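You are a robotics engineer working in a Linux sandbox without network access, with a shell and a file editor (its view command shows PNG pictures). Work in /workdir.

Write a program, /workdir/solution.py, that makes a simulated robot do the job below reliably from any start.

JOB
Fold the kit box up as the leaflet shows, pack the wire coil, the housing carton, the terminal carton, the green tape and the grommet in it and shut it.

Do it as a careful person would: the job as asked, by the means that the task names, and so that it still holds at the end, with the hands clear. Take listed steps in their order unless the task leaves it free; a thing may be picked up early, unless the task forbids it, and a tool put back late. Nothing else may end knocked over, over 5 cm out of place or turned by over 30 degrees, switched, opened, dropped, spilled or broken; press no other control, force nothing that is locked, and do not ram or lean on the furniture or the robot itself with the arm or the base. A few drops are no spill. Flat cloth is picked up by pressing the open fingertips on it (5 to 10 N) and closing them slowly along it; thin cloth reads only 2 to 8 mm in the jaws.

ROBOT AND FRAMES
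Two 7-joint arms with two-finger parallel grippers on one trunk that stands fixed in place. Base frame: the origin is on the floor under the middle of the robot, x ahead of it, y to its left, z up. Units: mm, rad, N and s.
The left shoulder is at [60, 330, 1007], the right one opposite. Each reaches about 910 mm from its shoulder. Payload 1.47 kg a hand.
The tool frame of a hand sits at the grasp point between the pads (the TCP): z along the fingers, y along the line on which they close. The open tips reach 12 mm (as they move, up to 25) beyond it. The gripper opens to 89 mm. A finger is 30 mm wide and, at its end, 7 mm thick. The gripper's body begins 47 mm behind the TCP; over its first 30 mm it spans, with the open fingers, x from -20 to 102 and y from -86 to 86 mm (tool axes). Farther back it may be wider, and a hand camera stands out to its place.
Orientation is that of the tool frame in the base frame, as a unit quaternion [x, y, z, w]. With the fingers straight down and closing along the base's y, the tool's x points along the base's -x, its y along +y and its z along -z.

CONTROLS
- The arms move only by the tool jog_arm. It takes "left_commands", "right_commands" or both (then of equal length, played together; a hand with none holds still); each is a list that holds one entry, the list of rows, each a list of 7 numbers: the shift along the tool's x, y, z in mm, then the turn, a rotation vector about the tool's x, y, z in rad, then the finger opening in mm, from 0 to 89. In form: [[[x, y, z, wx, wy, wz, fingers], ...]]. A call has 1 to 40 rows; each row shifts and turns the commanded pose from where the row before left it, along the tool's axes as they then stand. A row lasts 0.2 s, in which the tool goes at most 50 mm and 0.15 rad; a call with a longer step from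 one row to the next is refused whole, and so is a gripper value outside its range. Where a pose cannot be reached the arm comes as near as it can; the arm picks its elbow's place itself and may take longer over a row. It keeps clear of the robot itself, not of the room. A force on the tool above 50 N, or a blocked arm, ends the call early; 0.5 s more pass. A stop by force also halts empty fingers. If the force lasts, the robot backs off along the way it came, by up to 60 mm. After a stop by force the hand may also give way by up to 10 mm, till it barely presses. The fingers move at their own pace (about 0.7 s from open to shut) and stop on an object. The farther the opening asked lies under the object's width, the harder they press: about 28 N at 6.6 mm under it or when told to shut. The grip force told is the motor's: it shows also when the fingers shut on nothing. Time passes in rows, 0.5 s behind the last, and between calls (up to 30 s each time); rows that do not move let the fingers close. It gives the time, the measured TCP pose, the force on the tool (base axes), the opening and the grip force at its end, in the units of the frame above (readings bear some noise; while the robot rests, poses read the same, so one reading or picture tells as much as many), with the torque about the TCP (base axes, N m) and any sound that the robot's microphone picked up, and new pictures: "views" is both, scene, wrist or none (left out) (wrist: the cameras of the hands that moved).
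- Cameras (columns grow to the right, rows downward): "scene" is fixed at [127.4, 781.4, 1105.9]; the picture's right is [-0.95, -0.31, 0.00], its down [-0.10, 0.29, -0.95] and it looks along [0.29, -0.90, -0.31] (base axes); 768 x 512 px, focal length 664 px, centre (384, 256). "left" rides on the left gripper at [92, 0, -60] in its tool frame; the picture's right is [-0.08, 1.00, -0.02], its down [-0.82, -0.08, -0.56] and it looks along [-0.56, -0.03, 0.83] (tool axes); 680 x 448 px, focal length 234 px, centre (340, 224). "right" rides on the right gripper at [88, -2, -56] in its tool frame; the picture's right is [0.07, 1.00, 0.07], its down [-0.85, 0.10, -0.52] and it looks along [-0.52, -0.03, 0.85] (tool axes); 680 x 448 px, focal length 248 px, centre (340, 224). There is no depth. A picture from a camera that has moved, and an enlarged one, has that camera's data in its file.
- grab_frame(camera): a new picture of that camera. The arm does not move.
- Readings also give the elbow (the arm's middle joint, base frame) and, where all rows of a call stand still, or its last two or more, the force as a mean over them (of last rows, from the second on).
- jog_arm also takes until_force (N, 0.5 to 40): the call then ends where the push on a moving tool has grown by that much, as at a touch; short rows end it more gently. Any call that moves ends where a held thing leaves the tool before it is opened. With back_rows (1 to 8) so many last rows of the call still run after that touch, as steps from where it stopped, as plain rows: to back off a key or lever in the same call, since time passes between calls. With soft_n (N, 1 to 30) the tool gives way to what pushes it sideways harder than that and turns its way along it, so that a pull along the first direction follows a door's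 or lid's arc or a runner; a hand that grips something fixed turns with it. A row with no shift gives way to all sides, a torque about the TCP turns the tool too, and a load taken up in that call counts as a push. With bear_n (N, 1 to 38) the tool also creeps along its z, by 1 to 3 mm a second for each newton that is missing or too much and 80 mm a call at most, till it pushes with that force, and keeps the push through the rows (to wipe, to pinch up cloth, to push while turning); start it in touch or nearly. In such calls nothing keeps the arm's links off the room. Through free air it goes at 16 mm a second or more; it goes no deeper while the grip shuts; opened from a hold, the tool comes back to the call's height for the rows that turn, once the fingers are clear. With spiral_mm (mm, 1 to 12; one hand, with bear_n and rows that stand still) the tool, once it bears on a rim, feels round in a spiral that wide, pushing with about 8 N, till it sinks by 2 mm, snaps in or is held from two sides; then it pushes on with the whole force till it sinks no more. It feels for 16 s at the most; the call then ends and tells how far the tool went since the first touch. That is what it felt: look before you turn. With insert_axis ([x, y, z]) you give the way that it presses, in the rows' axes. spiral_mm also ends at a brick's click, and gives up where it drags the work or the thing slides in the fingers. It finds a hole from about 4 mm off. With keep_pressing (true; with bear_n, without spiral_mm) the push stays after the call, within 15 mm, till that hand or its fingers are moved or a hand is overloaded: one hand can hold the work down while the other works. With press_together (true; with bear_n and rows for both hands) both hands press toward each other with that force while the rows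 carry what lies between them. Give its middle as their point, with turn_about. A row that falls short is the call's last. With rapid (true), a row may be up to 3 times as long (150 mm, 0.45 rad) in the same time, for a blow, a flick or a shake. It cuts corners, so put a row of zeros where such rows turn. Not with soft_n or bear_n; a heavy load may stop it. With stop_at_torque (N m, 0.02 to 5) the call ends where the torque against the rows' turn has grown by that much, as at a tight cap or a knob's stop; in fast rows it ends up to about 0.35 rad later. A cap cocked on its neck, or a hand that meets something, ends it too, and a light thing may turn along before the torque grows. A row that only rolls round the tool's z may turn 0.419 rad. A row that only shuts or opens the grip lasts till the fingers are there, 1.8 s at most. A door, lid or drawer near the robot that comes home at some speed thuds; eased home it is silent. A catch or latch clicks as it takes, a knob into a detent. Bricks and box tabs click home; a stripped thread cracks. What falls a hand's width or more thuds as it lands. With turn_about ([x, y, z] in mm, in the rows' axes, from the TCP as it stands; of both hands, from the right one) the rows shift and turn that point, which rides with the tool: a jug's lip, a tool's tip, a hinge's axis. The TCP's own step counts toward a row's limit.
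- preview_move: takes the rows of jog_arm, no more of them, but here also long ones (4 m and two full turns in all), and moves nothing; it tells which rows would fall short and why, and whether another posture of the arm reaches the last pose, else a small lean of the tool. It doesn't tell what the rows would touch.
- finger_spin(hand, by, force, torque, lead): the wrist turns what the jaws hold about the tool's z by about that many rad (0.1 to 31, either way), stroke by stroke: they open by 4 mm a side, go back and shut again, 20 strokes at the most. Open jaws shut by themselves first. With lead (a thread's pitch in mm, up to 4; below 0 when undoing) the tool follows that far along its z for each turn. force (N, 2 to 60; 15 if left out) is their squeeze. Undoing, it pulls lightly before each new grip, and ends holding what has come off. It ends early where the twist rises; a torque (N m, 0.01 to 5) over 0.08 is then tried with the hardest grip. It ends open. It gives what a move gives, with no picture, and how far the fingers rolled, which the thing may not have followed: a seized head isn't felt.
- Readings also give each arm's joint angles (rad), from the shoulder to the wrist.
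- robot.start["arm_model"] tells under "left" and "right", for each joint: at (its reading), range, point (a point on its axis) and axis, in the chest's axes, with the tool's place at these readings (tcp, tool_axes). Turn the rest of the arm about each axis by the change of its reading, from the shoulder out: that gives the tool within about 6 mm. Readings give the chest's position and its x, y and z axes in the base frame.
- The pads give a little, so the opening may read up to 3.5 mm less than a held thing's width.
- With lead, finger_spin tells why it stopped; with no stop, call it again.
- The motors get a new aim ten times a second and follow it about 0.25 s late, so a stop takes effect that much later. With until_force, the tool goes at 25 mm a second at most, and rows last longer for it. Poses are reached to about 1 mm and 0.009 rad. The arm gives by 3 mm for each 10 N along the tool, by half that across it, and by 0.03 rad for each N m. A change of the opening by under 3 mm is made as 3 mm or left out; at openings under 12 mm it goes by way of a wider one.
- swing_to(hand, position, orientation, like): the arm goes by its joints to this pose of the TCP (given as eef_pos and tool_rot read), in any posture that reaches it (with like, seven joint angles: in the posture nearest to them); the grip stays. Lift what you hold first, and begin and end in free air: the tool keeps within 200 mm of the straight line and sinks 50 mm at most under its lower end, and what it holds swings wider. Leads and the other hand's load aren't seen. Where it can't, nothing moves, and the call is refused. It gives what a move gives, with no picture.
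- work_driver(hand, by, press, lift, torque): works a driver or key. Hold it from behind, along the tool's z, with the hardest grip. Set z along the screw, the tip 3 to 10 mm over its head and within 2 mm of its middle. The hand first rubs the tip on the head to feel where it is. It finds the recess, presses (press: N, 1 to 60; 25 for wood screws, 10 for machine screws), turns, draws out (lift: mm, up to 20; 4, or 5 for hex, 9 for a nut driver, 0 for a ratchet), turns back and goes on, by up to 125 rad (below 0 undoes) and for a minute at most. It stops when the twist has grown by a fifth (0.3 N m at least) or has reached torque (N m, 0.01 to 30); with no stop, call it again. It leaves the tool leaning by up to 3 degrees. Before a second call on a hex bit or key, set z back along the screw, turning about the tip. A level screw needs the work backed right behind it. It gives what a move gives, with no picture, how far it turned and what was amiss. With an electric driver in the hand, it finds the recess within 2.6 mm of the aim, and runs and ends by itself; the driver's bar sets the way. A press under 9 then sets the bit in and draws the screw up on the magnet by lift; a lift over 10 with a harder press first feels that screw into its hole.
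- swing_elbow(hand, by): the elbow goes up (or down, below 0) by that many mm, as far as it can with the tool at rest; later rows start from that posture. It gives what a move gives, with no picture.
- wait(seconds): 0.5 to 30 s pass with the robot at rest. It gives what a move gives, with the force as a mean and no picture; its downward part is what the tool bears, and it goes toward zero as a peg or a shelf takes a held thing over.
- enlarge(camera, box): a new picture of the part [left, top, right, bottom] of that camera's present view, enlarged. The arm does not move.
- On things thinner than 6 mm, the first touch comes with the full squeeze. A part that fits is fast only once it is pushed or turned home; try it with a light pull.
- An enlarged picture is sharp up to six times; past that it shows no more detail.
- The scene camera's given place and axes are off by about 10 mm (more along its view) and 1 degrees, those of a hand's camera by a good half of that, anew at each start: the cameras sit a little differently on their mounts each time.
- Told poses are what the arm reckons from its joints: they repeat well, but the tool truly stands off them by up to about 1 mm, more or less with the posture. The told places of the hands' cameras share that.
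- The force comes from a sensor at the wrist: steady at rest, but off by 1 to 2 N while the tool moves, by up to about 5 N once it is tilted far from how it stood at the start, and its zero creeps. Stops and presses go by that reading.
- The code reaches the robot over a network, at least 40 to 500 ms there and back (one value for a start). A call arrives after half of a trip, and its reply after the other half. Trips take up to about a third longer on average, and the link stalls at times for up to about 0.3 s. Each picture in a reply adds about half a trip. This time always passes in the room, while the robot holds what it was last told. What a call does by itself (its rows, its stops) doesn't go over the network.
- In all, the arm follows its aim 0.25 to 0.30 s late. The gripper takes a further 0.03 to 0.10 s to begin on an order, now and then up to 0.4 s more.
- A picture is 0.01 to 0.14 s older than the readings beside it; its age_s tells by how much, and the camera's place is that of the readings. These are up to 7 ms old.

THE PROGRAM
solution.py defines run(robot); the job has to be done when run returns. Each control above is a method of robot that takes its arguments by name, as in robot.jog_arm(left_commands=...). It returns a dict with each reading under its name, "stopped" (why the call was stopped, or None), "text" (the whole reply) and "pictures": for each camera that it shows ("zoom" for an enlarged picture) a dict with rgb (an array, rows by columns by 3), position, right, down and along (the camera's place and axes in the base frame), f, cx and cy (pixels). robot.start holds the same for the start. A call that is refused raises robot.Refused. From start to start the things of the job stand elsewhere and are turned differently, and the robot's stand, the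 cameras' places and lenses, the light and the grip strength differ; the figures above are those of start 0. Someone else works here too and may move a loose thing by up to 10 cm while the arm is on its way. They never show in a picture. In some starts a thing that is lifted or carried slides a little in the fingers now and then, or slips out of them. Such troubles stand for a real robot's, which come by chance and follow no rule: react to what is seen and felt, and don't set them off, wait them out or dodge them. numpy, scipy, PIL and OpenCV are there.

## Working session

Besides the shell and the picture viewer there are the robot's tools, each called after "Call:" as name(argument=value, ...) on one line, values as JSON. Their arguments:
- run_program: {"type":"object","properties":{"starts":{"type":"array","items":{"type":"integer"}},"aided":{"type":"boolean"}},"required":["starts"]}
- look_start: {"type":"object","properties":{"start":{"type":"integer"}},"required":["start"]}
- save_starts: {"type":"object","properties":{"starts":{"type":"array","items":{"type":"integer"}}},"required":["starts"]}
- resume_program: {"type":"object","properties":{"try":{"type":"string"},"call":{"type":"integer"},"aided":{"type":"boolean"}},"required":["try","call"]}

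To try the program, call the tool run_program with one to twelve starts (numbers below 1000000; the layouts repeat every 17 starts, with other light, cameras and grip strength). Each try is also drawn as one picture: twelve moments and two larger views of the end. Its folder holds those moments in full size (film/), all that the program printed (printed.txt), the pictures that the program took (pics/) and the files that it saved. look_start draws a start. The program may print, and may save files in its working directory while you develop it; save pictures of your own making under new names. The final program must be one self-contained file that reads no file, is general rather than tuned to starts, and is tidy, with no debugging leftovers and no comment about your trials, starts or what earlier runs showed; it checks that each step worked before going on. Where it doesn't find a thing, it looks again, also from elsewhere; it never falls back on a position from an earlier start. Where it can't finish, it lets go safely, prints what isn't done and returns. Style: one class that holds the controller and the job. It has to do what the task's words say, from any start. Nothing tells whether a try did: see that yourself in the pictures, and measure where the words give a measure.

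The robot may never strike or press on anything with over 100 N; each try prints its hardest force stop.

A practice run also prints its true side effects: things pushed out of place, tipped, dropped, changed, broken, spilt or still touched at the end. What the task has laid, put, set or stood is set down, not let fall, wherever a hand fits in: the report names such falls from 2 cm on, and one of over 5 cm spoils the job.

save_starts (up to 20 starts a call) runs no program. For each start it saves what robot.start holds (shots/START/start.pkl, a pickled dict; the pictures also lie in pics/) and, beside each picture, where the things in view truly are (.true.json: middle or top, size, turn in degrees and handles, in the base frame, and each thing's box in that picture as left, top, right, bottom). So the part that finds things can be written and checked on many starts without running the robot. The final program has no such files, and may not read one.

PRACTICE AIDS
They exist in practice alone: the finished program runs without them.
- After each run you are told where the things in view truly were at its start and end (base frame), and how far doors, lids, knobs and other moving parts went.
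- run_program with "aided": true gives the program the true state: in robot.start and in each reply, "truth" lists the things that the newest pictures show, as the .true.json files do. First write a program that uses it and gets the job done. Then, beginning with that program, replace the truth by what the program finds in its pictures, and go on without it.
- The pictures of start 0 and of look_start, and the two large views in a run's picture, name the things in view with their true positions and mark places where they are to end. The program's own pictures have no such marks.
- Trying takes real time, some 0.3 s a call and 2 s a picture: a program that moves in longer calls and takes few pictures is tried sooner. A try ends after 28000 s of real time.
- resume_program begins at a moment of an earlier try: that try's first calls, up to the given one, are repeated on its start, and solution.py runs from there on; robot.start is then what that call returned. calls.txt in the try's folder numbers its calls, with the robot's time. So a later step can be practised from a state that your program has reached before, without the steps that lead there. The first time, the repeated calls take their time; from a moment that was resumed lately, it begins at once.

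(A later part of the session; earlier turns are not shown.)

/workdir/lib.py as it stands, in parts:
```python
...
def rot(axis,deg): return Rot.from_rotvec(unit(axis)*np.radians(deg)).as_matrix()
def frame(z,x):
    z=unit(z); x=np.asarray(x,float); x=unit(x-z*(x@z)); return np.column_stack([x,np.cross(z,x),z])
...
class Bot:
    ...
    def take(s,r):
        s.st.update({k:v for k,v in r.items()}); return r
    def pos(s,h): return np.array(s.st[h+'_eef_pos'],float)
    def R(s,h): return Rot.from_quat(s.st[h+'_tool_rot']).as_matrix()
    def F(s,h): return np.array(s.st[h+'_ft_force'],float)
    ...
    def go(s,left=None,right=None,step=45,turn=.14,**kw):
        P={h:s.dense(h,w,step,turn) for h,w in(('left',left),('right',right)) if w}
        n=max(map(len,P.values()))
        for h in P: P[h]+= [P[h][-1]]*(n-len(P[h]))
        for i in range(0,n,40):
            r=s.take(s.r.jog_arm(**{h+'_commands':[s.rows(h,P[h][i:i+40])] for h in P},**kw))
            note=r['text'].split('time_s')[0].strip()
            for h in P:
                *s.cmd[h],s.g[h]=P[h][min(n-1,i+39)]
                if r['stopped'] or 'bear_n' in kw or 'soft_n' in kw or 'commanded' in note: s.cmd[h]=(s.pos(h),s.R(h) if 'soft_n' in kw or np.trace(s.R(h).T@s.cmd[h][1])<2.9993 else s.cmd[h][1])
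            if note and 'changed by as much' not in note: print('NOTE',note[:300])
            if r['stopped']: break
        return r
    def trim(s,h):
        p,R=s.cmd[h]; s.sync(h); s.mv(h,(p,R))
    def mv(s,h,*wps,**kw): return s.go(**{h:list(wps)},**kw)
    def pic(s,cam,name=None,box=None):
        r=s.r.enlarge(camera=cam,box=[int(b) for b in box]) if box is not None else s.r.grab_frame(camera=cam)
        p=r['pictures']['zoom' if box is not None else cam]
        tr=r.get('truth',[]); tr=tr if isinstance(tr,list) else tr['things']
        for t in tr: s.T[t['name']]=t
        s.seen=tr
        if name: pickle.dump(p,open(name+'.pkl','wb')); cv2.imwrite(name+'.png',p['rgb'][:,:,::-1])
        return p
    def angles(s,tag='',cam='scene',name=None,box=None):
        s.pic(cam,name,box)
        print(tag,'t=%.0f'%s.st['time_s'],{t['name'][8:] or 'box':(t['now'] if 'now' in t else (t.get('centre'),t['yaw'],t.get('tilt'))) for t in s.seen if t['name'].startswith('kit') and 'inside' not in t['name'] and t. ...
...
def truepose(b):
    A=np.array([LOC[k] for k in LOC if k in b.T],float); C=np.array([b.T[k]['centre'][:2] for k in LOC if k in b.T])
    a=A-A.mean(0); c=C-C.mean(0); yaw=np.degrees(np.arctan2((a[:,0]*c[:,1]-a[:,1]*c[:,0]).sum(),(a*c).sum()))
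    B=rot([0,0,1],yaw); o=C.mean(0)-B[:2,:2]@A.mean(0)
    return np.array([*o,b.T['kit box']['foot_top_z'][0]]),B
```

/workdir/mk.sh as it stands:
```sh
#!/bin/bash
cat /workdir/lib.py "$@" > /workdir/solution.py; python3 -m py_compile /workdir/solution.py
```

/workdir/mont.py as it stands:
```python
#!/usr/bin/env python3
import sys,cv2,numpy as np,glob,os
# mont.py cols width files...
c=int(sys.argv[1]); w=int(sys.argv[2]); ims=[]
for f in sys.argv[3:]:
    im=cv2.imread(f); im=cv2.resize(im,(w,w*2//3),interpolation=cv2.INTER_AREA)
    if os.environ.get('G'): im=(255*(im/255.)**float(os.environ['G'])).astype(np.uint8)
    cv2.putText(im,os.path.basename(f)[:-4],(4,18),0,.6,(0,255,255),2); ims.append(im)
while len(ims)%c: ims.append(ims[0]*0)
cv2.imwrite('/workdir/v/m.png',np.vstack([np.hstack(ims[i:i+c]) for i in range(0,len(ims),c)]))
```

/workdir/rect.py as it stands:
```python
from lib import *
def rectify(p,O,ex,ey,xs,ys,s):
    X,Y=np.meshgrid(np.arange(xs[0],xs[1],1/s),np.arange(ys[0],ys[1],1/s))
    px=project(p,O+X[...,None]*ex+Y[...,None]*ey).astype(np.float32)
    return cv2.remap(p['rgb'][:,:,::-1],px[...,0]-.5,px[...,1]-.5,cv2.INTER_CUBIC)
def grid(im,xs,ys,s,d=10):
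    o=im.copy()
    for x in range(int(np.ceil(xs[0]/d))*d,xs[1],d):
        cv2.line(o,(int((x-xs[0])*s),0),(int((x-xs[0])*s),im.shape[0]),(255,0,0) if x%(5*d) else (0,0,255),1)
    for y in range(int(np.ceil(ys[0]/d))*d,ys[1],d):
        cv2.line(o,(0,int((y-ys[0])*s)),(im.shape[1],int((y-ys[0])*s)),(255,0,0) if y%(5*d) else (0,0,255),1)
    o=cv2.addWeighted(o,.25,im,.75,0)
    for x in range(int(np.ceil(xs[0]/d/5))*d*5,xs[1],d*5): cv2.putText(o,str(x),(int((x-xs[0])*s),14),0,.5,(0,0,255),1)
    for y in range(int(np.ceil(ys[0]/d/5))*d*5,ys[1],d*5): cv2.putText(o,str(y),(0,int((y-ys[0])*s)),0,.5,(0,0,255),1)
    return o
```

```bash
cd /workdir; head -12 $(ls -d runs/* | tail -1)/printed.txt
```

```text
long way round left
long way round right
[0.651, 0.852, -0.152, 1.381, 0.143, 0.92, 0.522] [0.466, 0.239, 0.065, 2.429, -0.033, 0.473, 2.072]
above L [40.4 70.1 35. ] [-0.  -0.1  0.2] R [-158.8  -29.6   30.4] [ 0.2 -0.1  0. ] cmd [-158.  -30.   32.]
touch L [40.4 70.  35. ] [ 0.1 -0.1  0.1] R [-158.6  -29.7   24.2] [0.  0.  0.2] cmd [-158.6  -29.7   24.2]
touch L L [40.4 69.8 27. ] [0.  0.2 0.7] R [-158.6  -29.8   24.2] [-0.  -0.1  0.1] cmd [-158.6  -29.7   24.2]
hover L [41.8 69.  26.8] [-3.   2.2  9.9] R [-158.2  -30.7   24.2] [ 0.1 -0.   0.1] cmd [-158.   -30.    24.7]
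edge L [41.8 69.1 27. ] [-0.4  0.5  1.1] R [-145.1  -29.9   26.5] [ 0.9 -0.2  2.6] cmd [-145.1  -29.9   26.5]
arc0 L [41.8 69.  27.1] [0.  0.4 0.7] R [-145.   -29.9   26.3] [-1.4 -0.4  4.6] cmd [-143.6  -30.    26.5]
arc4 L [41.9 69.  27. ] [-0.2  0.5  0.8] R [-145.4  -29.9   27.3] [ 0.1 -0.2  0. ] cmd [-143.5  -30.    30. ]
arc8 L [41.9 68.9 27.1] [-0.1  0.4  0.6] R [-144.5  -30.4   31.1] [-0.1 -0.1 -0.2] cmd [-143.2  -30.    33.5]
 t=22 {'box': ([581.0, -77.0, 734.0], 3.0, 0)}
```

```bash
cd /workdir && python3 - <<'E'
s=open('lib.py').read()
a=s.index("            for h in P:\n                *s.cmd"); e=s.index("            if note and")
s=s[:a]+'''            for h in P:
                path=[s.cmd[h]]+P[h][i:i+40]
                *s.cmd[h],s.g[h]=path[-1]
                if 'bear_n' in kw or 'soft_n' in kw: s.cmd[h]=(s.pos(h),s.R(h) if 'soft_n' in kw else s.cmd[h][1])
                elif r['stopped']:
                    best=None
                    for a,c in zip(path,path[1:]):
                        d=c[0]-a[0]; t=np.clip((s.pos(h)-a[0])@d/max(d@d,1e-9),0,1); x=a[0]+t*d; e=np.linalg.norm(x-s.pos(h))
                        if best is None or e<best[0]: best=(e,x,a[1]@Rot.from_rotvec(Rot.from_matrix(a[1].T@c[1]).as_rotvec()*t).as_matrix())
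                    s.cmd[h]=best[1:]
'''+s[e:]
open('lib.py','w').write(s)
E
cat > exp/e3.py <<'E'
def run(robot):
    b=Bot(robot); O,B=truepose(b)
    W=lambda u,v,z:O+B@[u,v,z]
    RL=B@frame([0,0,-1],[1,0,0]); RR=B@rot([0,1,0],-5)@frame([0,0,-1],[0,-1,0])
    off=np.array([0,44.4,12.]); 
    if (B.T@RR@off)[0]>0: off[1]*=-1
    V=lambda u,v,z:W(u,v,z)-RR@off
    loc=lambda h:B.T@(b.pos(h)+(b.R(h)@off if h=='right' else 0)-O)
    def show(t): print(t,'L',loc('left'),B.T@b.F('left'),'R',loc('right'),B.T@b.F('right'),'cmd',B.T@(b.cmd['right'][0]+RR@off-O))
    b.go(left=[(W(60,170,270),RL,0),(W(70,60,150),RL,0),(W(70,60,35),)],right=[(W(-158,-130,270),RR,89),(V(-150,-30,150),RR),(V(-150,-30,8),)])
    print(b.st['left_joint angles'],b.st['right_joint angles']); show('above')
    r=b.mv('right',(V(-150,-30,-10),),step=1.5,until_force=2); show('touch')
    zt=loc('right')[2]
    b.mv('left',(None,),(None,),(None,),(None,),(None,),(None,),(None,),(None,),bear_n=20,keep_pressing=True); show('press L')
    b.mv('right',(V(-150,-30,zt+.2),)); show('hover')
    b.mv('right',(V(-135,-30,zt+.2),),step=1,until_force=4); show('edge')
    p=loc('right'); R0=51.5
    for a in [0,4,8,14,20,30,40,50,60]:
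        r=R0-1.5
        b.mv('right',(V(p[0]+R0-r*np.cos(np.radians(a)),-30,p[2]+r*np.sin(np.radians(a))),),step=3); show('arc%d'%a)
        if a in(8,30,60): b.angles()
    b.mv('right',(b.pos('right')+B@[-20,0,15],)); show('off'); b.angles()
    robot.wait(seconds=5); b.angles()
E
./mk.sh exp/e3.py
```

```text
(no output)
```

Call:
run_program(starts=[7], aided=true)

```text
start 7: the program ran to its end; ended at 35 s after 22 calls; force stops 0; side effects: kit box is still touched; picture: runs/007_start7/film.png
truly, at the start (base frame, mm): kit box middle [580.0, -76.0, 734.0], turned 3.0 degrees; wire coil middle [751.0, -288.0, 741.0]; kit box inside top [580.0, -75.0, 736.0], turned 3.0 degrees; housing carton middle [676.0, 358.0, 748.0], turned -13.0 degrees; terminal carton middle [443.0, -284.0, 746.0], turned 124.0 degrees; green tape middle [461.0, -438.0, 743.0], turned -103.0 degrees; grommet middle [830.0, 240.0, 747.0], turned -85.0 degrees; kit box left front ear middle [470.0, -206.0, 734.0], turned to -0.0 degrees (shut 90.0, open 0.0); kit box left back ear middle [456.0, 38.0, 734.0], turned to 0.0 degrees (shut 90.0, open 0.0); kit box left lid wing middle [459.0, 160.0, 734.0], turned to 0.0 degrees (shut 90.0, open 0.0); kit box left side middle [463.0, -83.0, 734.0], turned to 0.0 degrees (shut 90.0, open 0.0); kit box lid middle [566.0, 162.0, 734.0], turned to 0.0 degrees (shut 90.0, open 0.0); kit box back wall middle [573.0, 46.0, 734.0], turned to -0.0 degrees (shut 90.0, open 0.0); kit box front wall middle [587.0, -198.0, 734.0], turned to -0.0 degrees (shut 90.0, open 0.0); kit box wall top middle [589.0, -227.0, 734.0], turned to -0.0 degrees (shut 90.0, open 0.0); kit box inner wall middle [590.0, -256.0, 734.0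], turned to 0.0 degrees (shut 90.0, open 0.0)
truly, at the end (base frame, mm): kit box middle [583.0, -78.0, 734.0], turned 3.0 degrees; wire coil middle [751.0, -288.0, 741.0]; kit box inside top [583.0, -77.0, 736.0], turned 3.0 degrees; housing carton middle [676.0, 358.0, 748.0], turned -13.0 degrees; terminal carton middle [443.0, -284.0, 746.0], turned 124.0 degrees; green tape middle [461.0, -438.0, 743.0], turned -103.0 degrees; grommet middle [830.0, 240.0, 747.0], turned -85.0 degrees; kit box right side middle [700.0, -72.0, 734.0], turned to 0.0 degrees (shut 90.0, open 0.0); kit box left side middle [466.0, -85.0, 734.0], turned to 0.0 degrees (shut 90.0, open 0.0); kit box right back ear middle [693.0, 50.0, 734.0], turned to 0.0 degrees (shut 90.0, open 0.0); kit box back wall middle [576.0, 44.0, 734.0], turned to 0.0 degrees (shut 90.0, open 0.0); kit box left front ear middle [473.0, -207.0, 734.0], turned to -0.0 degrees (shut 90.0, open 0.0); kit box front wall middle [590.0, -200.0, 734.0], turned to -0.0 degrees (shut 90.0, open 0.0); kit box left back ear middle [459.0, 37.0, 734.0], turned to 0.0 degrees (shut 90.0, open 0.0); kit box wall top middle [591.0, -229.0, 734.0], turned to -0.0 degrees (shut 90.0, open 0.0); kit box right lid wing middle [676.0, 170.0, 734.0], turned to 0.0 degrees (shut 90.0, open 0.0)
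truly, parts that move: kit box left front ear turns from 90 (shut) to 0 (open) degrees: -0 at the start, -0 to -0 on the way, -0 at the end; kit box left back ear turns from 90 (shut) to 0 (open) degrees: 0 at the start, 0 to 0 on the way, 0 at the end; kit box left lid wing turns from 90 (shut) to 0 (open) degrees: 0 at the start, 0 to 0 on the way, 0 at the end; kit box left side turns from 90 (shut) to 0 (open) degrees: 0 at the start, 0 to 0 on the way, 0 at the end; kit box lid turns from 90 (shut) to 0 (open) degrees: 0 at the start, 0 to 0 on the way, 0 at the end; kit box back wall turns from 90 (shut) to 0 (open) degrees: -0 at the start, -0 to -0 on the way, 0 at the end; kit box front wall turns from 90 (shut) to 0 (open) degrees: -0 at the start, -0 to -0 on the way, -0 at the end; kit box wall top turns from 90 (shut) to 0 (open) degrees: -0 at the start, -0 to -0 on the way, -0 at the end
long way round left
long way round right
[0.641, 0.979, -0.185, 1.152, 0.182, 1.025, 0.496] [0.393, 0.346, 0.089, 2.321, -0.164, 0.401, 2.135]
above L [70.3 59.7 34.9] [ 0.1 -0.2  0. ] R [-149.7  -29.8    7.2] [ 0.1 -0.1 -0.2] cmd [-150.  -30.    8.]
touch L [70.3 59.7 34.9] [ 0.1 -0.1  0.1] R [-150.4  -30.1    0.5] [-0.1 -0.1 -0.1] cmd [-150.   -30.     0.4]
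press L L [72.8 57.9 26.7] [-5.9  4.2 19.4] R [-150.7  -30.     0.7] [-0.1 -0.1 -0.1] cmd [-150.   -30.     0.4]
hover L [72.9 57.9 26.7] [-5.6  4.  19.3] R [-150.7  -30.     0.7] [-0.1 -0.1 -0.1] cmd [-150.   -30.     0.7]
edge L [73.1 57.7 26.7] [-4.9  3.5 19.1] R [-146.   -30.3    0.6] [-0.1 -0.2  0. ] cmd [-146.   -30.     0.7]
arc0 L [73.2 57.7 26.7] [-4.8  3.6 19. ] R [-144.   -29.7    0.9] [-0.2 -0.1  0.2] cmd [-144.5  -30.     0.6]
arc4 L [73.3 57.6 26.7] [-4.6  3.5 18.9] R [-144.   -29.9    4.1] [-0.2  0.  -0.3] cmd [-144.4  -30.     4.1]
arc8 L [73.6 57.8 26.6] [-4.2  3.2 18.9] R [-144.2  -29.7    7.3] [-0.3 -0.2 -0.2] cmd [-144.   -30.     7.6]
 t=20 {'box': ([582.0, -78.0, 734.0], 3.0, 0)}
arc14 L [73.7 57.7 26.6] [-4.1  3.2 18.8] R [-142.8  -29.4   12.8] [-0.2 -0.1  0. ] cmd [-143.   -30.    12.7]
arc20 L [73.7 57.7 26.6] [-5.4  3.9 20.4] R [-141.1  -30.1   17.7] [-0.1 -0.1 -0.3] cmd [-141.5  -30.    17.7]
arc30 L [73.9 57.6 26.6] [-5.   3.6 20.5] R [-137.2  -29.6   25.7] [-0.1  0.  -0.2] cmd [-137.8  -30.    25.6]
 t=24 {'box': ([582.0, -78.0, 734.0], 3.0, 0)}
arc40 L [74.  57.6 26.6] [-4.7  3.2 20.1] R [-132.6  -29.4   32.5] [-0.1 -0.1 -0.3] cmd [-132.8  -30.    32.8]
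arc50 L [74.  57.5 26.6] [-4.3  3.1 19.9] R [-126.   -30.    38.8] [-0.2 -0.1 -0.2] cmd [-126.6  -30.    38.9]
arc60 L [74.1 57.5 26.6] [-4.2  3.  19.8] R [-119.3  -30.9   43.9] [-0.2 -0.1 -0.1] cmd [-119.5  -30.    43.9]
 t=28 {'box': ([583.0, -78.0, 734.0], 3.0, 0)}
off L [74.1 57.2 26.6] [-4.   2.5 19.4] R [-139.8  -31.3   57.8] [ 0.1 -0.2  0. ] cmd [-139.3  -30.8   58.9]
 t=29 {'box': ([583.0, -78.0, 734.0], 3.0, 0)}
 t=29 {'box': ([583.0, -78.0, 734.0], 3.0, 0)}
```

```bash
cd /workdir && python3 - <<'E'
s=open('exp/e3.py').read()
a=s.index("    b.mv('right',(V(-150,-30,zt+.2),))")
s=s[:a]+'''    b.mv('right',(V(-150,-30,zt+.8),)); show('hover')
    for u in (-144,-142,-141,-140,-139,-138,-137,-136):
        b.mv('right',(V(u,-30,zt+.8),),step=1); show('edge')
        if (B.T@b.F('right'))[0]<-3: break
    R0=51.5
    for a in [2,4,8,14,20,30,40,50,60]:
        r=R0
        b.mv('right',(V(u+R0-r*np.cos(np.radians(a)),-30,zt+.8+r*np.sin(np.radians(a))),),step=3); show('arc%d'%a)
        if a in(8,30,60): b.angles()
    b.mv('right',(b.pos('right')+B@[-20,0,15],)); show('off'); b.angles()
    robot.wait(seconds=5); b.angles()
'''
open('exp/e3.py','w').write(s)
E
./mk.sh exp/e3.py
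```

```text
(no output)
```

Call:
run_program(starts=[7], aided=true)

```text
start 7: the program ran to its end; ended at 42 s after 29 calls; force stops 0; side effects: kit box is still touched; picture: runs/008_start7/film.png
truly, at the start (base frame, mm): kit box middle [580.0, -76.0, 734.0], turned 3.0 degrees; wire coil middle [751.0, -288.0, 741.0]; kit box inside top [580.0, -75.0, 736.0], turned 3.0 degrees; housing carton middle [676.0, 358.0, 748.0], turned -13.0 degrees; terminal carton middle [443.0, -284.0, 746.0], turned 124.0 degrees; green tape middle [461.0, -438.0, 743.0], turned -103.0 degrees; grommet middle [830.0, 240.0, 747.0], turned -85.0 degrees; kit box left front ear middle [470.0, -206.0, 734.0], turned to -0.0 degrees (shut 90.0, open 0.0); kit box left back ear middle [456.0, 38.0, 734.0], turned to 0.0 degrees (shut 90.0, open 0.0); kit box left lid wing middle [459.0, 160.0, 734.0], turned to 0.0 degrees (shut 90.0, open 0.0); kit box left side middle [463.0, -83.0, 734.0], turned to 0.0 degrees (shut 90.0, open 0.0); kit box lid middle [566.0, 162.0, 734.0], turned to 0.0 degrees (shut 90.0, open 0.0); kit box back wall middle [573.0, 46.0, 734.0], turned to -0.0 degrees (shut 90.0, open 0.0); kit box front wall middle [587.0, -198.0, 734.0], turned to -0.0 degrees (shut 90.0, open 0.0); kit box wall top middle [589.0, -227.0, 734.0], turned to -0.0 degrees (shut 90.0, open 0.0); kit box inner wall middle [590.0, -256.0, 734.0], turned to 0.0 degrees (shut 90.0, open 0.0)
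truly, at the end (base frame, mm): kit box middle [583.0, -78.0, 734.0], turned 3.0 degrees; wire coil middle [751.0, -288.0, 741.0]; kit box inside top [583.0, -77.0, 736.0], turned 3.0 degrees; housing carton middle [676.0, 358.0, 748.0], turned -13.0 degrees; terminal carton middle [443.0, -284.0, 746.0], turned 124.0 degrees; green tape middle [461.0, -438.0, 743.0], turned -103.0 degrees; grommet middle [830.0, 240.0, 747.0], turned -85.0 degrees; kit box right side middle [700.0, -72.0, 734.0], turned to 0.0 degrees (shut 90.0, open 0.0); kit box right back ear middle [693.0, 50.0, 734.0], turned to 0.0 degrees (shut 90.0, open 0.0); kit box left side middle [466.0, -85.0, 734.0], turned to -0.0 degrees (shut 90.0, open 0.0); kit box back wall middle [576.0, 44.0, 734.0], turned to 0.0 degrees (shut 90.0, open 0.0); kit box left front ear middle [473.0, -207.0, 734.0], turned to 0.0 degrees (shut 90.0, open 0.0); kit box front wall middle [590.0, -200.0, 734.0], turned to -0.0 degrees (shut 90.0, open 0.0); kit box left back ear middle [460.0, 37.0, 734.0], turned to 0.0 degrees (shut 90.0, open 0.0); kit box wall top middle [592.0, -229.0, 734.0], turned to -0.0 degrees (shut 90.0, open 0.0); kit box right lid wing middle [677.0, 170.0, 734.0], turned to 0.0 degrees (shut 90.0, open 0.0)
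truly, parts that move: kit box left front ear turns from 90 (shut) to 0 (open) degrees: -0 at the start, -0 to -0 on the way, 0 at the end; kit box left back ear turns from 90 (shut) to 0 (open) degrees: 0 at the start, 0 to 0 on the way, 0 at the end; kit box left lid wing turns from 90 (shut) to 0 (open) degrees: 0 at the start, 0 to 0 on the way, 0 at the end; kit box left side turns from 90 (shut) to 0 (open) degrees: 0 at the start, 0 to 0 on the way, -0 at the end; kit box lid turns from 90 (shut) to 0 (open) degrees: 0 at the start, 0 to 0 on the way, 0 at the end; kit box back wall turns from 90 (shut) to 0 (open) degrees: -0 at the start, -0 to -0 on the way, 0 at the end; kit box front wall turns from 90 (shut) to 0 (open) degrees: -0 at the start, -0 to -0 on the way, -0 at the end; kit box wall top turns from 90 (shut) to 0 (open) degrees: -0 at the start, -0 to -0 on the way, -0 at the end
0.1    0.5] [-0.1 -0.1 -0.1] cmd [-150.   -30.     0.4]
press L L [72.8 57.9 26.7] [-5.9  4.2 19.4] R [-150.7  -30.     0.7] [-0.1 -0.1 -0.1] cmd [-150.   -30.     0.4]
hover L [72.9 57.9 26.7] [-5.6  4.  19.3] R [-150.7  -30.     0.7] [-0.1 -0.1 -0.1] cmd [-150.   -30.     1.3]
edge L [73.1 57.7 26.7] [-4.9  3.7 19.2] R [-144.9  -29.8    1.5] [-0.4 -0.1 -0.2] cmd [-144.   -30.     1.3]
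edge L [73.2 57.7 26.7] [-4.6  3.5 18.8] R [-142.4  -30.1    0.7] [-0.2 -0.1  0.1] cmd [-142.   -30.     1.3]
edge L [73.3 57.6 26.7] [-4.6  3.5 18.9] R [-141.1  -30.     1. ] [-0.2 -0.1 -0.1] cmd [-141.   -30.     1.3]
edge L [73.3 57.6 26.7] [-4.6  3.4 19.1] R [-140.3  -30.1    1.5] [-0.2 -0.1 -0.1] cmd [-140.   -30.     1.3]
edge L [73.4 57.7 26.8] [-4.   3.1 18.6] R [-139.4  -29.9    1.2] [-0.9  0.2  0.7] cmd [-139.   -30.     1.3]
edge L [73.5 57.6 26.8] [-3.9  3.  18.6] R [-138.3  -29.9    2.4] [-0.7 -0.1  2.2] cmd [-138.   -30.     1.3]
edge L [73.5 57.6 26.8] [-3.8  3.  18.5] R [-138.   -29.9    2.7] [-2.4 -0.6  4.2] cmd [-137.   -30.     1.3]
edge L [73.6 57.6 26.8] [-4.9  3.6 20.2] R [-137.7  -29.9    2.9] [-1.8 -0.4  2.9] cmd [-136.   -30.     1.3]
arc2 L [73.7 57.6 26.8] [-4.9  3.4 20.2] R [-135.8  -29.9    2.9] [-0.1 -0.1  0.4] cmd [-136.   -30.     3.1]
arc4 L [73.7 57.5 26.8] [-4.8  3.1 20. ] R [-136.5  -29.8    4.2] [-0.2  0.  -0.1] cmd [-135.9  -30.     4.9]
arc8 L [73.8 57.5 26.8] [-4.6  3.2 20. ] R [-135.3  -29.7    8.6] [-0.2  0.  -0.2] cmd [-135.5  -30.     8.4]
 t=26 {'box': ([583.0, -78.0, 734.0], 3.0, 0)}
arc14 L [73.9 57.4 26.8] [-4.4  3.2 20.3] R [-134.9  -29.8   14. ] [-0.1  0.  -0.4] cmd [-134.5  -30.    13.7]
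arc20 L [73.9 57.4 26.8] [-4.1  3.  19.8] R [-133.6  -30.4   18.8] [-0.1 -0.2 -0.2] cmd [-132.9  -30.    18.9]
arc30 L [74.  57.4 26.5] [-3.7  2.7 19.9] R [-130.1  -29.9   26.4] [-0.  -0.2 -0.1] cmd [-129.1  -30.    27. ]
 t=30 {'box': ([583.0, -78.0, 734.0], 3.0, 0)}
arc40 L [74.1 57.4 26.5] [-3.7  2.5 19.7] R [-124.7  -29.6   33.7] [-0.2  0.  -0.1] cmd [-124.   -30.    34.4]
arc50 L [74.2 57.3 26.5] [-3.7  2.6 19.9] R [-118.5  -29.7   40.3] [-0.1  0.1 -0.1] cmd [-117.6  -30.    40.7]
arc60 L [74.2 57.3 26.5] [-3.4  2.6 19.7] R [-110.9  -29.7   45.4] [-0.2  0.  -0.3] cmd [-110.3  -30.    45.9]
 t=34 {'box': ([583.0, -78.0, 734.0], 3.0, 0)}
off L [74.3 57.2 26.5] [-3.3  2.2 19.6] R [-130.4  -30.    60. ] [-0.2 -0.1 -0.1] cmd [-130.9  -29.7   60.4]
 t=36 {'box': ([583.0, -78.0, 734.0], 3.0, 0)}
 t=36 {'box': ([583.0, -78.0, 734.0], 3.0, 0)}
```

```bash
cd /workdir && cat > exp/e4.py <<'E'
def run(robot):
    b=Bot(robot); O,B=truepose(b)
    W=lambda u,v,z:O+B@[u,v,z]
    RL=B@frame([0,0,-1],[1,0,0])
    b.go(left=[(W(60,170,270),RL,0),(W(70,60,150),RL,0),(W(70,60,30),)],right=[(W(-158,-130,270),B@frame([0,0,-1],[0,-1,0]),89)])
    b.mv('left',*[(None,)]*8,bear_n=30,keep_pressing=True)
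    for name,th,xd,g in [('inner2',2.5,[0,-1,0],89),('inner15',15,[0,-1,0],89),('outer0',0,[0,-1,0],0),('xface',0,[-1,0,0],0),('corner',3,[-1,-1,0],0)]:
        RR=B@rot([0,1,0],-th)@frame([0,0,-1],xd); print('##',name)
        if g: cands=[np.array([0,s*44.4,12.]) for s in(1,-1)]; off=min(cands,key=lambda o:(B.T@RR@o)[0])
        else: cands=[np.array([a*15.,c*6.5,24.]) for a in(0,1,-1) for c in (0,1,-1)]; off=max(cands,key=lambda o:round((B.T@RR@o)[0],2))
        V=lambda u,v,z:W(u,v,z)-RR@off
        loc=lambda h:B.T@(b.pos(h)+b.R(h)@off-O)
        def show(t): print(t,loc('right')[::2],(B.T@b.F('right'))[::2],end=' | ')
        b.mv('right',(b.pos('right')+[0,0,20],),(V(-148,20,40),RR,g),(V(-148,20,5),))
        b.mv('right',(V(-148,20,-10),),step=1.5,until_force=2); show('touch')
        zt=loc('right')[2]
        for u in (-143,-141,-140,-139,-138,-137,-136,-135,-134,-133,-132,-131):
            b.mv('right',(V(u,20,zt-.7),),step=1); show(u)
            if (B.T@b.F('right'))[0]<-7 or loc('right')[2]>zt+2: break
        R0=51.5
        for a in [2,4,8,14]:
            r=R0
            b.mv('right',(V(u+R0-r*np.cos(np.radians(a)),20,zt+r*np.sin(np.radians(a))),),step=3); show('arc%d'%a)
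        if b.F('right')@b.F('right')>1:
            for a in [20,30,40,50,60]:
                b.mv('right',(V(u+R0-r*np.cos(np.radians(a)),20,zt+r*np.sin(np.radians(a))),),step=3); show('arc%d'%a)
            b.angles()
            b.mv('right',(b.pos('right')+B@[-20,0,15],)); show('off'); b.angles()
            robot.wait(seconds=5); b.angles(); break
        print()
E
./mk.sh exp/e4.py
```

```text
(no output)
```

Call:
run_program(starts=[7], aided=true)

```text
start 7: the program ran to its end; ended at 110 s after 90 calls; force stops 0; side effects: kit box is still touched; picture: runs/009_start7/film.png
truly, at the start (base frame, mm): kit box middle [580.0, -76.0, 734.0], turned 3.0 degrees; wire coil middle [751.0, -288.0, 741.0]; kit box inside top [580.0, -75.0, 736.0], turned 3.0 degrees; housing carton middle [676.0, 358.0, 748.0], turned -13.0 degrees; terminal carton middle [443.0, -284.0, 746.0], turned 124.0 degrees; green tape middle [461.0, -438.0, 743.0], turned -103.0 degrees; grommet middle [830.0, 240.0, 747.0], turned -85.0 degrees; kit box left front ear middle [470.0, -206.0, 734.0], turned to -0.0 degrees (shut 90.0, open 0.0); kit box left back ear middle [456.0, 38.0, 734.0], turned to 0.0 degrees (shut 90.0, open 0.0); kit box left lid wing middle [459.0, 160.0, 734.0], turned to 0.0 degrees (shut 90.0, open 0.0); kit box left side middle [463.0, -83.0, 734.0], turned to 0.0 degrees (shut 90.0, open 0.0); kit box lid middle [566.0, 162.0, 734.0], turned to 0.0 degrees (shut 90.0, open 0.0); kit box back wall middle [573.0, 46.0, 734.0], turned to -0.0 degrees (shut 90.0, open 0.0); kit box front wall middle [587.0, -198.0, 734.0], turned to -0.0 degrees (shut 90.0, open 0.0); kit box wall top middle [589.0, -227.0, 734.0], turned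 to -0.0 degrees (shut 90.0, open 0.0); kit box inner wall middle [590.0, -256.0, 734.0], turned to 0.0 degrees (shut 90.0, open 0.0)
truly, at the end (base frame, mm): kit box middle [588.0, -80.0, 734.0], turned 3.0 degrees; wire coil middle [751.0, -288.0, 741.0]; kit box inside top [588.0, -79.0, 736.0], turned 3.0 degrees; housing carton middle [676.0, 358.0, 748.0], turned -13.0 degrees; terminal carton middle [443.0, -284.0, 746.0], turned 124.0 degrees; green tape middle [461.0, -438.0, 743.0], turned -103.0 degrees; grommet middle [830.0, 240.0, 747.0], turned -85.0 degrees; kit box left side middle [471.0, -87.0, 734.0], turned to -0.0 degrees (shut 90.0, open 0.0); kit box right side middle [705.0, -74.0, 734.0], turned to 0.0 degrees (shut 90.0, open 0.0); kit box right back ear middle [698.0, 48.0, 734.0], turned to 0.1 degrees (shut 90.0, open 0.0); kit box back wall middle [581.0, 42.0, 734.0], turned to 0.0 degrees (shut 90.0, open 0.0); kit box left back ear middle [464.0, 34.0, 734.0], turned to 0.0 degrees (shut 90.0, open 0.0); kit box left front ear middle [478.0, -209.0, 734.0], turned to 0.0 degrees (shut 90.0, open 0.0); kit box right lid wing middle [681.0, 168.0, 734.0], turned to 0.0 degrees (shut 90.0, open 0.0); kit box right front ear middle [712.0, -196.0, 734.0], turned to -0.0 degrees (shut 90.0, open 0.0); kit box lid middle [574.0, 159.0, 734.0], turned to -0.0 degrees (shut 90.0, open 0.0)
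truly, parts that move: kit box left front ear turns from 90 (shut) to 0 (open) degrees: -0 at the start, -0 to -0 on the way, 0 at the end; kit box left back ear turns from 90 (shut) to 0 (open) degrees: 0 at the start, 0 to 0 on the way, 0 at the end; kit box left lid wing turns from 90 (shut) to 0 (open) degrees: 0 at the start, 0 to 0 on the way, 0 at the end; kit box left side turns from 90 (shut) to 0 (open) degrees: 0 at the start, 0 to 5.5 on the way, -0 at the end; kit box lid turns from 90 (shut) to 0 (open) degrees: 0 at the start, 0 to 0 on the way, -0 at the end; kit box back wall turns from 90 (shut) to 0 (open) degrees: -0 at the start, -0 to -0 on the way, 0 at the end; kit box front wall turns from 90 (shut) to 0 (open) degrees: -0 at the start, -0 to -0 on the way, -0 at the end; kit box wall top turns from 90 (shut) to 0 (open) degrees: -0 at the start, -0 to -0 on the way, -0 at the end
4    5.1] [-4.5 -2. ] | arc14 [-132.6   12.3] [-0.  -0.1] | 
## inner15
touch [-149.3    1.3] [-1.2  1.4] | -143 [-143.7    1.2] [-0.2  1.9] | -141 [-141.9    1.2] [-2.   2.8] | -140 [-141.8    1.2] [-2.   2.6] | -139 [-140.5    1.2] [-1.8  2.6] | -138 [-138.8    1.2] [-1.9  2.9] | -137 [-138.8    1.2] [-2.   2.9] | -136 [-137.3    1.2] [-1.8  2.4] | -135 [-135.8    1.3] [-1.3  2.3] | -134 [-135.6    1.2] [-2.2  2.2] | -133 [-135.4    1.2] [-4.6  3.2] | -132 [-135.3    1.1] [-5.   3.8] | -131 [-135.2    1.1] [-7.2  4.7] | arc2 [-135.1    1.3] [-6.  -0.1] | arc4 [-134.6    2.5] [-5.7 -0.6] | arc8 [-134.5    5.8] [-5.4 -1.7] | arc14 [-129.3   13.6] [-0.1 -0.2] | 
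## outer0
touch [-147.9    0.2] [0.1 0.1] | -143 [-143.    -0.1] [-1.5  2.5] | -141 [-141.1   -0. ] [-0.5  2.5] | -140 [-141.   -0.] [-1.8  3.1] | -139 [-139.4   -0. ] [-1.9  3.1] | -138 [-139.3   -0. ] [-1.8  2.9] | -137 [-137.3   -0. ] [-1.7  2.7] | -136 [-136.4    0.2] [-1.8  3.1] | -135 [-135.4   -0.1] [-1.1  2.4] | -134 [-135.2   -0.1] [-2.3  2.9] | -133 [-135.    -0.1] [-4.8  4. ] | -132 [-134.8   -0. ] [-5.2  4.3] | -131 [-134.5    0. ] [-7.6  5.4] | arc2 [-134.4    0. ] [-5.9  1.1] | arc4 [-134.6    1.1] [-5.1 -0.6] | arc8 [-134.1    4.2] [-4.1 -1.6] | arc14 [-129.8   12.4] [0.1 0.1] | 
## xface
long way round right
touch [-148.6    0.3] [0.3 0.2] | -143 [-144.1    0.1] [-0.8  2.3] | -141 [-142.     0.1] [-1.5  2.7] | -140 [-141.1    0.1] [-1.6  3.1] | -139 [-140.    -0.2] [-1.7  3.1] | -138 [-139.2   -0. ] [-1.6  3.1] | -137 [-138.2    0.1] [-1.6  3.3] | -136 [-137.5    0.2] [-1.9  3.7] | -135 [-136.6    0.1] [-1.6  3.1] | -134 [-134.8    0.2] [-1.3  2.2] | -133 [-134.6    0.1] [-3.1  3.7] | -132 [-134.5    0.1] [-5.5  4.8] | -131 [-134.5    0.1] [-5.6  4.9] | arc2 [-134.5    0.2] [-5.4  1.1] | arc4 [-134.4    1.1] [-4.7 -0.9] | arc8 [-134.3    4.2] [-5.  -1.7] | arc14 [-130.1   12.4] [0.2 0. ] | 
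## corner
touch [-148.5    1.7] [0.1 0. ] | -143 [-143.9    1.6] [-1.7  3.4] | -141 [-142.     1.4] [-1.6  3.4] | -140 [-141.4    1.4] [-1.5  2.8] | -139 [-139.3    1.5] [-1.6  3.2] | -138 [-138.3    1.3] [-1.7  2.8] | -137 [-137.9    1.2] [-3.1  5.7] | -136 [-136.9    1.5] [-1.5  3. ] | -135 [-136.6    1.4] [-3.3  5.8] | -134 [-135.6    1.3] [-3.5  6. ] | -133 [-134.9    1.3] [-3.5  6. ] | -132 [-132.8    1.8] [-3.7  6.2] | -131 [-132.4    2.4] [-4.3  7.3] | arc2 [-131.9    3.1] [-0.4  1.5] | arc4 [-131.8    4.1] [0.1 0. ] | arc8 [-130.5    8.3] [ 0.1 -0.1] | arc14 [-130.    13.2] [ 0.2 -0.1] |
```

```bash
cd /workdir && cat > exp/e5.py <<'E'
def run(robot):
    b=Bot(robot); O,B=truepose(b)
    W=lambda u,v,z:O+B@[u,v,z]
    RL=B@frame([0,0,-1],[1,0,0])
    b.go(left=[(W(60,170,270),RL,0),(W(70,20,150),RL,0),(W(70,20,30),)],right=[(W(-158,-130,270),B@frame([0,0,-1],[0,-1,0]),89)])
    b.mv('left',*[(None,)]*8,bear_n=30,keep_pressing=True)
    for name,th,xd,g in [('inner10',10,[0,-1,0],89),('outer0',0,[0,-1,0],0),('xface',0,[-1,0,0],0)]:
        RR=B@rot([0,1,0],-th)@frame([0,0,-1],xd); print('##',name)
        if g: cands=[np.array([0,s*44.4,12.]) for s in(1,-1)]; off=min(cands,key=lambda o:(B.T@RR@o)[0])
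        else: cands=[np.array([a*15.,c*6.5,24.]) for a in(0,1,-1) for c in (0,1,-1)]; off=max(cands,key=lambda o:round((B.T@RR@o)[0],2))
        V=lambda u,v,z:W(u,v,z)-RR@off
        loc=lambda h:B.T@(b.pos(h)+b.R(h)@off-O)
        def show(t): print(t,loc('right')[::2],(B.T@b.F('right'))[::2],end=' | ')
        b.mv('right',(b.pos('right')+[0,0,20],),(V(-148,0,40),RR,g),(V(-148,0,5),))
        b.mv('right',(V(-148,0,-10),),step=1.5,until_force=2); show('touch')
        zt=loc('right')[2]
        for u in range(-138,-110,2):
            b.mv('right',(V(u,0,zt-.7),),step=2); show(u)
            if (B.T@b.F('right'))[0]<-15 or loc('right')[2]>zt+2: break
        R0=51.5
        for a in [2,4,6,8,10,12,15,18,22,26,30,35,40,50,60]:
            r=R0
            b.mv('right',(V(u+R0-r*np.cos(np.radians(a)),0,zt+r*np.sin(np.radians(a))),),step=3); show('arc%d'%a)
            if b.F('right')@b.F('right')<1: break
        print()
        b.angles()
        b.mv('right',(b.pos('right')+B@[-20,0,15],)); show('off'); b.angles()
        if b.T['kit box left side']['now']>3:
            robot.wait(seconds=15); b.angles(); break
E
./mk.sh exp/e5.py
```

```text
(no output)
```

Call:
run_program(starts=[7], aided=true)

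```text
start 7: the program ran to its end; ended at 54 s after 32 calls; force stops 0; side effects: kit box is still touched; picture: runs/010_start7/film.png
truly, at the start (base frame, mm): kit box middle [580.0, -76.0, 734.0], turned 3.0 degrees; wire coil middle [751.0, -288.0, 741.0]; kit box inside top [580.0, -75.0, 736.0], turned 3.0 degrees; housing carton middle [676.0, 358.0, 748.0], turned -13.0 degrees; terminal carton middle [443.0, -284.0, 746.0], turned 124.0 degrees; green tape middle [461.0, -438.0, 743.0], turned -103.0 degrees; grommet middle [830.0, 240.0, 747.0], turned -85.0 degrees; kit box left front ear middle [470.0, -206.0, 734.0], turned to -0.0 degrees (shut 90.0, open 0.0); kit box left back ear middle [456.0, 38.0, 734.0], turned to 0.0 degrees (shut 90.0, open 0.0); kit box left lid wing middle [459.0, 160.0, 734.0], turned to 0.0 degrees (shut 90.0, open 0.0); kit box left side middle [463.0, -83.0, 734.0], turned to 0.0 degrees (shut 90.0, open 0.0); kit box lid middle [566.0, 162.0, 734.0], turned to 0.0 degrees (shut 90.0, open 0.0); kit box back wall middle [573.0, 46.0, 734.0], turned to -0.0 degrees (shut 90.0, open 0.0); kit box front wall middle [587.0, -198.0, 734.0], turned to -0.0 degrees (shut 90.0, open 0.0); kit box wall top middle [589.0, -227.0, 734.0], turned to -0.0 degrees (shut 90.0, open 0.0); kit box inner wall middle [590.0, -256.0, 734.0], turned to 0.0 degrees (shut 90.0, open 0.0)
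truly, at the end (base frame, mm): kit box middle [590.0, -80.0, 734.0], turned 3.0 degrees; wire coil middle [751.0, -288.0, 741.0]; kit box inside top [590.0, -78.0, 736.0], turned 3.0 degrees; housing carton middle [676.0, 358.0, 748.0], turned -13.0 degrees; terminal carton middle [443.0, -284.0, 746.0], turned 124.0 degrees; green tape middle [461.0, -438.0, 743.0], turned -103.0 degrees; grommet middle [830.0, 240.0, 747.0], turned -85.0 degrees; kit box right side middle [707.0, -73.0, 734.0], turned to 0.0 degrees (shut 90.0, open 0.0); kit box left side middle [476.0, -86.0, 746.0], turned to 27.6 degrees (shut 90.0, open 0.0); kit box right back ear middle [700.0, 49.0, 734.0], turned to 0.1 degrees (shut 90.0, open 0.0); kit box back wall middle [583.0, 42.0, 734.0], turned to 0.0 degrees (shut 90.0, open 0.0); kit box left back ear middle [469.0, 35.0, 746.0], turned to 0.0 degrees (shut 90.0, open 0.0); kit box left front ear middle [483.0, -208.0, 746.0], turned to 0.0 degrees (shut 90.0, open 0.0); kit box right front ear middle [714.0, -195.0, 734.0], turned to 0.0 degrees (shut 90.0, open 0.0); kit box front wall middle [597.0, -202.0, 734.0], turned to 0.0 degrees (shut 90.0, open 0.0); kit box wall top middle [598.0, -231.0, 734.0], turned to -0.0 degrees (shut 90.0, open 0.0)
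truly, parts that move: kit box left front ear turns from 90 (shut) to 0 (open) degrees: -0 at the start, -0 to -0 on the way, 0 at the end; kit box left back ear turns from 90 (shut) to 0 (open) degrees: 0 at the start, 0 to 0 on the way, 0 at the end; kit box left lid wing turns from 90 (shut) to 0 (open) degrees: 0 at the start, 0 to 0 on the way, 0 at the end; kit box left side turns from 90 (shut) to 0 (open) degrees: 0 at the start, 0 to 62.4 on the way, 27.6 at the end; kit box lid turns from 90 (shut) to 0 (open) degrees: 0 at the start, 0 to 0 on the way, 0 at the end; kit box back wall turns from 90 (shut) to 0 (open) degrees: -0 at the start, -0 to -0 on the way, 0 at the end; kit box front wall turns from 90 (shut) to 0 (open) degrees: -0 at the start, -0 to -0 on the way, 0 at the end; kit box wall top turns from 90 (shut) to 0 (open) degrees: -0 at the start, -0 to -0 on the way, -0 at the end
long way round left
long way round right
## inner10
touch [-148.9    1. ] [-0.1  0. ] | -138 [-139.2    0.7] [-1.1  1.8] | -136 [-138.1    0.8] [-2.9  2.4] | -134 [-137.7    0.8] [-6.3  4.2] | -132 [-137.5    0.8] [-8.   3.7] | -130 [-136.9    0.7] [-10.3   5.3] | -128 [-136.1    0.7] [-12.8   6.8] | -126 [-135.3    0.6] [-14.1   7.5] | -124 [-134.7    0.8] [-16.2   7.5] | arc2 [-132.9    0.9] [-13.7   3.7] | arc4 [-132.8    1.4] [-11.9   0. ] | arc6 [-132.7    2.3] [-12.1  -0.5] | arc8 [-132.4    4.7] [-11.8  -0.9] | arc10 [-131.9    6.3] [-11.6  -1.1] | arc12 [-131.6    7.7] [-11.7  -1.5] | arc15 [-131.   10.] [-11.5  -1.9] | arc18 [-130.6   12. ] [-12.7  -1.8] | arc22 [-129.6   15.4] [-12.  -2.] | arc26 [-128.    19.3] [-12.1  -0.8] | arc30 [-125.8   23.3] [-13.    0.4] | arc35 [-123.3   28. ] [-12.6   1.7] | arc40 [-120.2   32.5] [-11.5   2.5] | arc50 [-111.3   41.2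] [-10.    5.2] | arc60 [-102.5   46.8] [-7.   4.6] | 
 t=37 {'box': ([590.0, -79.0, 734.0], 3.0, 0), 'left side': 56.5, 'right back ear': 0.1}
off [-122.5   61.1] [-0.3 -0.1] |  t=38 {'box': ([590.0, -79.0, 734.0], 3.0, 0), 'left side': 27.6, 'right back ear': 0.1}
 t=38 {'box': ([590.0, -80.0, 734.0], 3.0, 0), 'left side': 27.6, 'right back ear': 0.1}
```

```bash
cd /workdir
python3 - <<'E'
import json,glob,numpy as np
from collections import defaultdict
np.set_printoptions(precision=1,suppress=True)
S=[]
for s in range(17):
    d={}
    for f in glob.glob(f'shots/{s}/pics/*.true.json'):
        for t in json.load(open(f))['things']:
            if t['name'].startswith('kit'):
                for k in('centre','pivot','top'):
                    if k in t: d[t['name'][8:]+':'+k]=np.array(t[k][:2])
                if 'handles' in t: d[t['name'][8:]+':h']=np.array(t['handles'][0][:2])
                if t['name']=='kit box': yaw=np.radians(t['yaw'])
    S.append([d,d[':centre'].copy(),yaw])
R=lambda a:np.array([[np.cos(a),-np.sin(a)],[np.sin(a),np.cos(a)]])
for it in range(5):
    L=defaultdict(list)
    for d,o,y in S:
        for k in d: L[k].append(R(-y)@(d[k]-o))
    M={k:np.mean(v,0) for k,v in L.items()}
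    for s in S:
        A=np.array([M[k] for k in s[0]]);C=np.array(list(s[0].values()));a=A-A.mean(0);c=C-C.mean(0)
        s[2]=np.arctan2((a[:,0]*c[:,1]-a[:,1]*c[:,0]).sum(),(a*c).sum()); s[1]=C.mean(0)-R(s[2])@A.mean(0)
print('; '.join(f'{k} {M[k]}' for k in sorted(M)))
E
cat > exp/e6.py <<'E'
def run(robot):
    b=Bot(robot); b.pic('scene')
    O=np.array([590,-80,732.7]); B=rot([0,0,1],3.3)
    W=lambda u,v,z:O+B@[u,v,z]
    RR=B@frame([0,0,-1],[0,-1,0]); off=np.array([0,6.5,24]); off[1]*=np.sign((B.T@RR@off)[0])
    V=lambda u,v,z:W(u,v,z)-RR@off
    loc=lambda h:B.T@(b.pos(h)+b.R(h)@off-O)
    def A(a,r=40): a=np.radians(a); return V(-91.5-r*np.cos(a)-1.4*np.sin(a),-30,1.4+r*np.sin(a)-1.4*np.cos(a))
    def ang(t):
        b.pic('scene'); a=b.T['kit box left side']['now']; F=B.T@b.F('right'); p=loc('right')-[-91.5,0,1.4]
        print(t,a,'M %.0f'%(p[0]*F[2]-p[2]*F[0]),end=' | ')
    b.mv('right',(V(-160,-30,80),RR,0),(V(-160,-30,15),))
    b.mv('right',(V(-145,-30,15),),(V(-125,-30,35),),step=8)
    for a,hold in [(90,0),(90,0),(90,0),(90,20),(110,0),(125,0),(135,0),(145,0),(155,0)]:
        b.mv('right',*[(A(x),) for x in list(range(70,a,10))+[a]],step=8); ang('push %d'%a)
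        if hold:
            b.take(robot.wait(seconds=hold)); ang('held')
        b.mv('right',*[(A(x),) for x in (a-10,a-20)],step=8); ang('back20')
        b.mv('right',*[(A(x),) for x in range(a-20,69,-10)],(V(-145,-30,40),),step=8); ang('free'); print()
    b.take(robot.wait(seconds=30)); ang('later')
E
./mk.sh exp/e6.py
```

```text
:centre [-0. -0.]; back wall:centre [  0.2 122.2]; back wall:pivot [ 0.1 96.5]; front wall:centre [  -0.4 -122.5]; front wall:pivot [ -0.4 -96.7]; inner wall:centre [  -0.4 -179.7]; inner wall:h [  -0.5 -196.9]; inner wall:pivot [  -0.5 -154.4]; inside:top [-0.1  1.5]; left back ear:centre [-116.9  121.8]; left back ear:h [-106.7  143.7]; left back ear:pivot [-117.8   93.3]; left front ear:centre [-117.4 -122.5]; left front ear:h [-107.1 -145.1]; left front ear:pivot [-118.   -93.1]; left lid wing:centre [-106.7  242.8]; left lid wing:h [-121.7  254.4]; left lid wing:pivot [-86.5 239.5]; left side:centre [-117.2    0.1]; left side:pivot [-91.5  -0.1]; lid flap:centre [  0.7 351.4]; lid flap:h [  0.6 365.4]; lid flap:pivot [  0.7 330.3]; lid:centre [  0.4 239.2]; lid:pivot [  0.2 147.3]; right back ear:centre [117.3 121.3]; right back ear:h [112.9 143.6]; right back ear:pivot [117.8  92.8]; right front ear:centre [ 116.4 -123.2]; right front ear:h [ 112.2 -145.7]; right front ear:pivot [117.4 -93.7]; right lid wing:centre [107.3 242.4]; right lid wing:h [122.5 253.9]; right lid wing:pivot [ 87.2 239. ]; right side:centre [117.   -0.5]; right side:pivot [91.7 -0.5]; wall top:centre [  -0.4 -151.3]; wall top:pivot [  -0.6 -147.7]
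```

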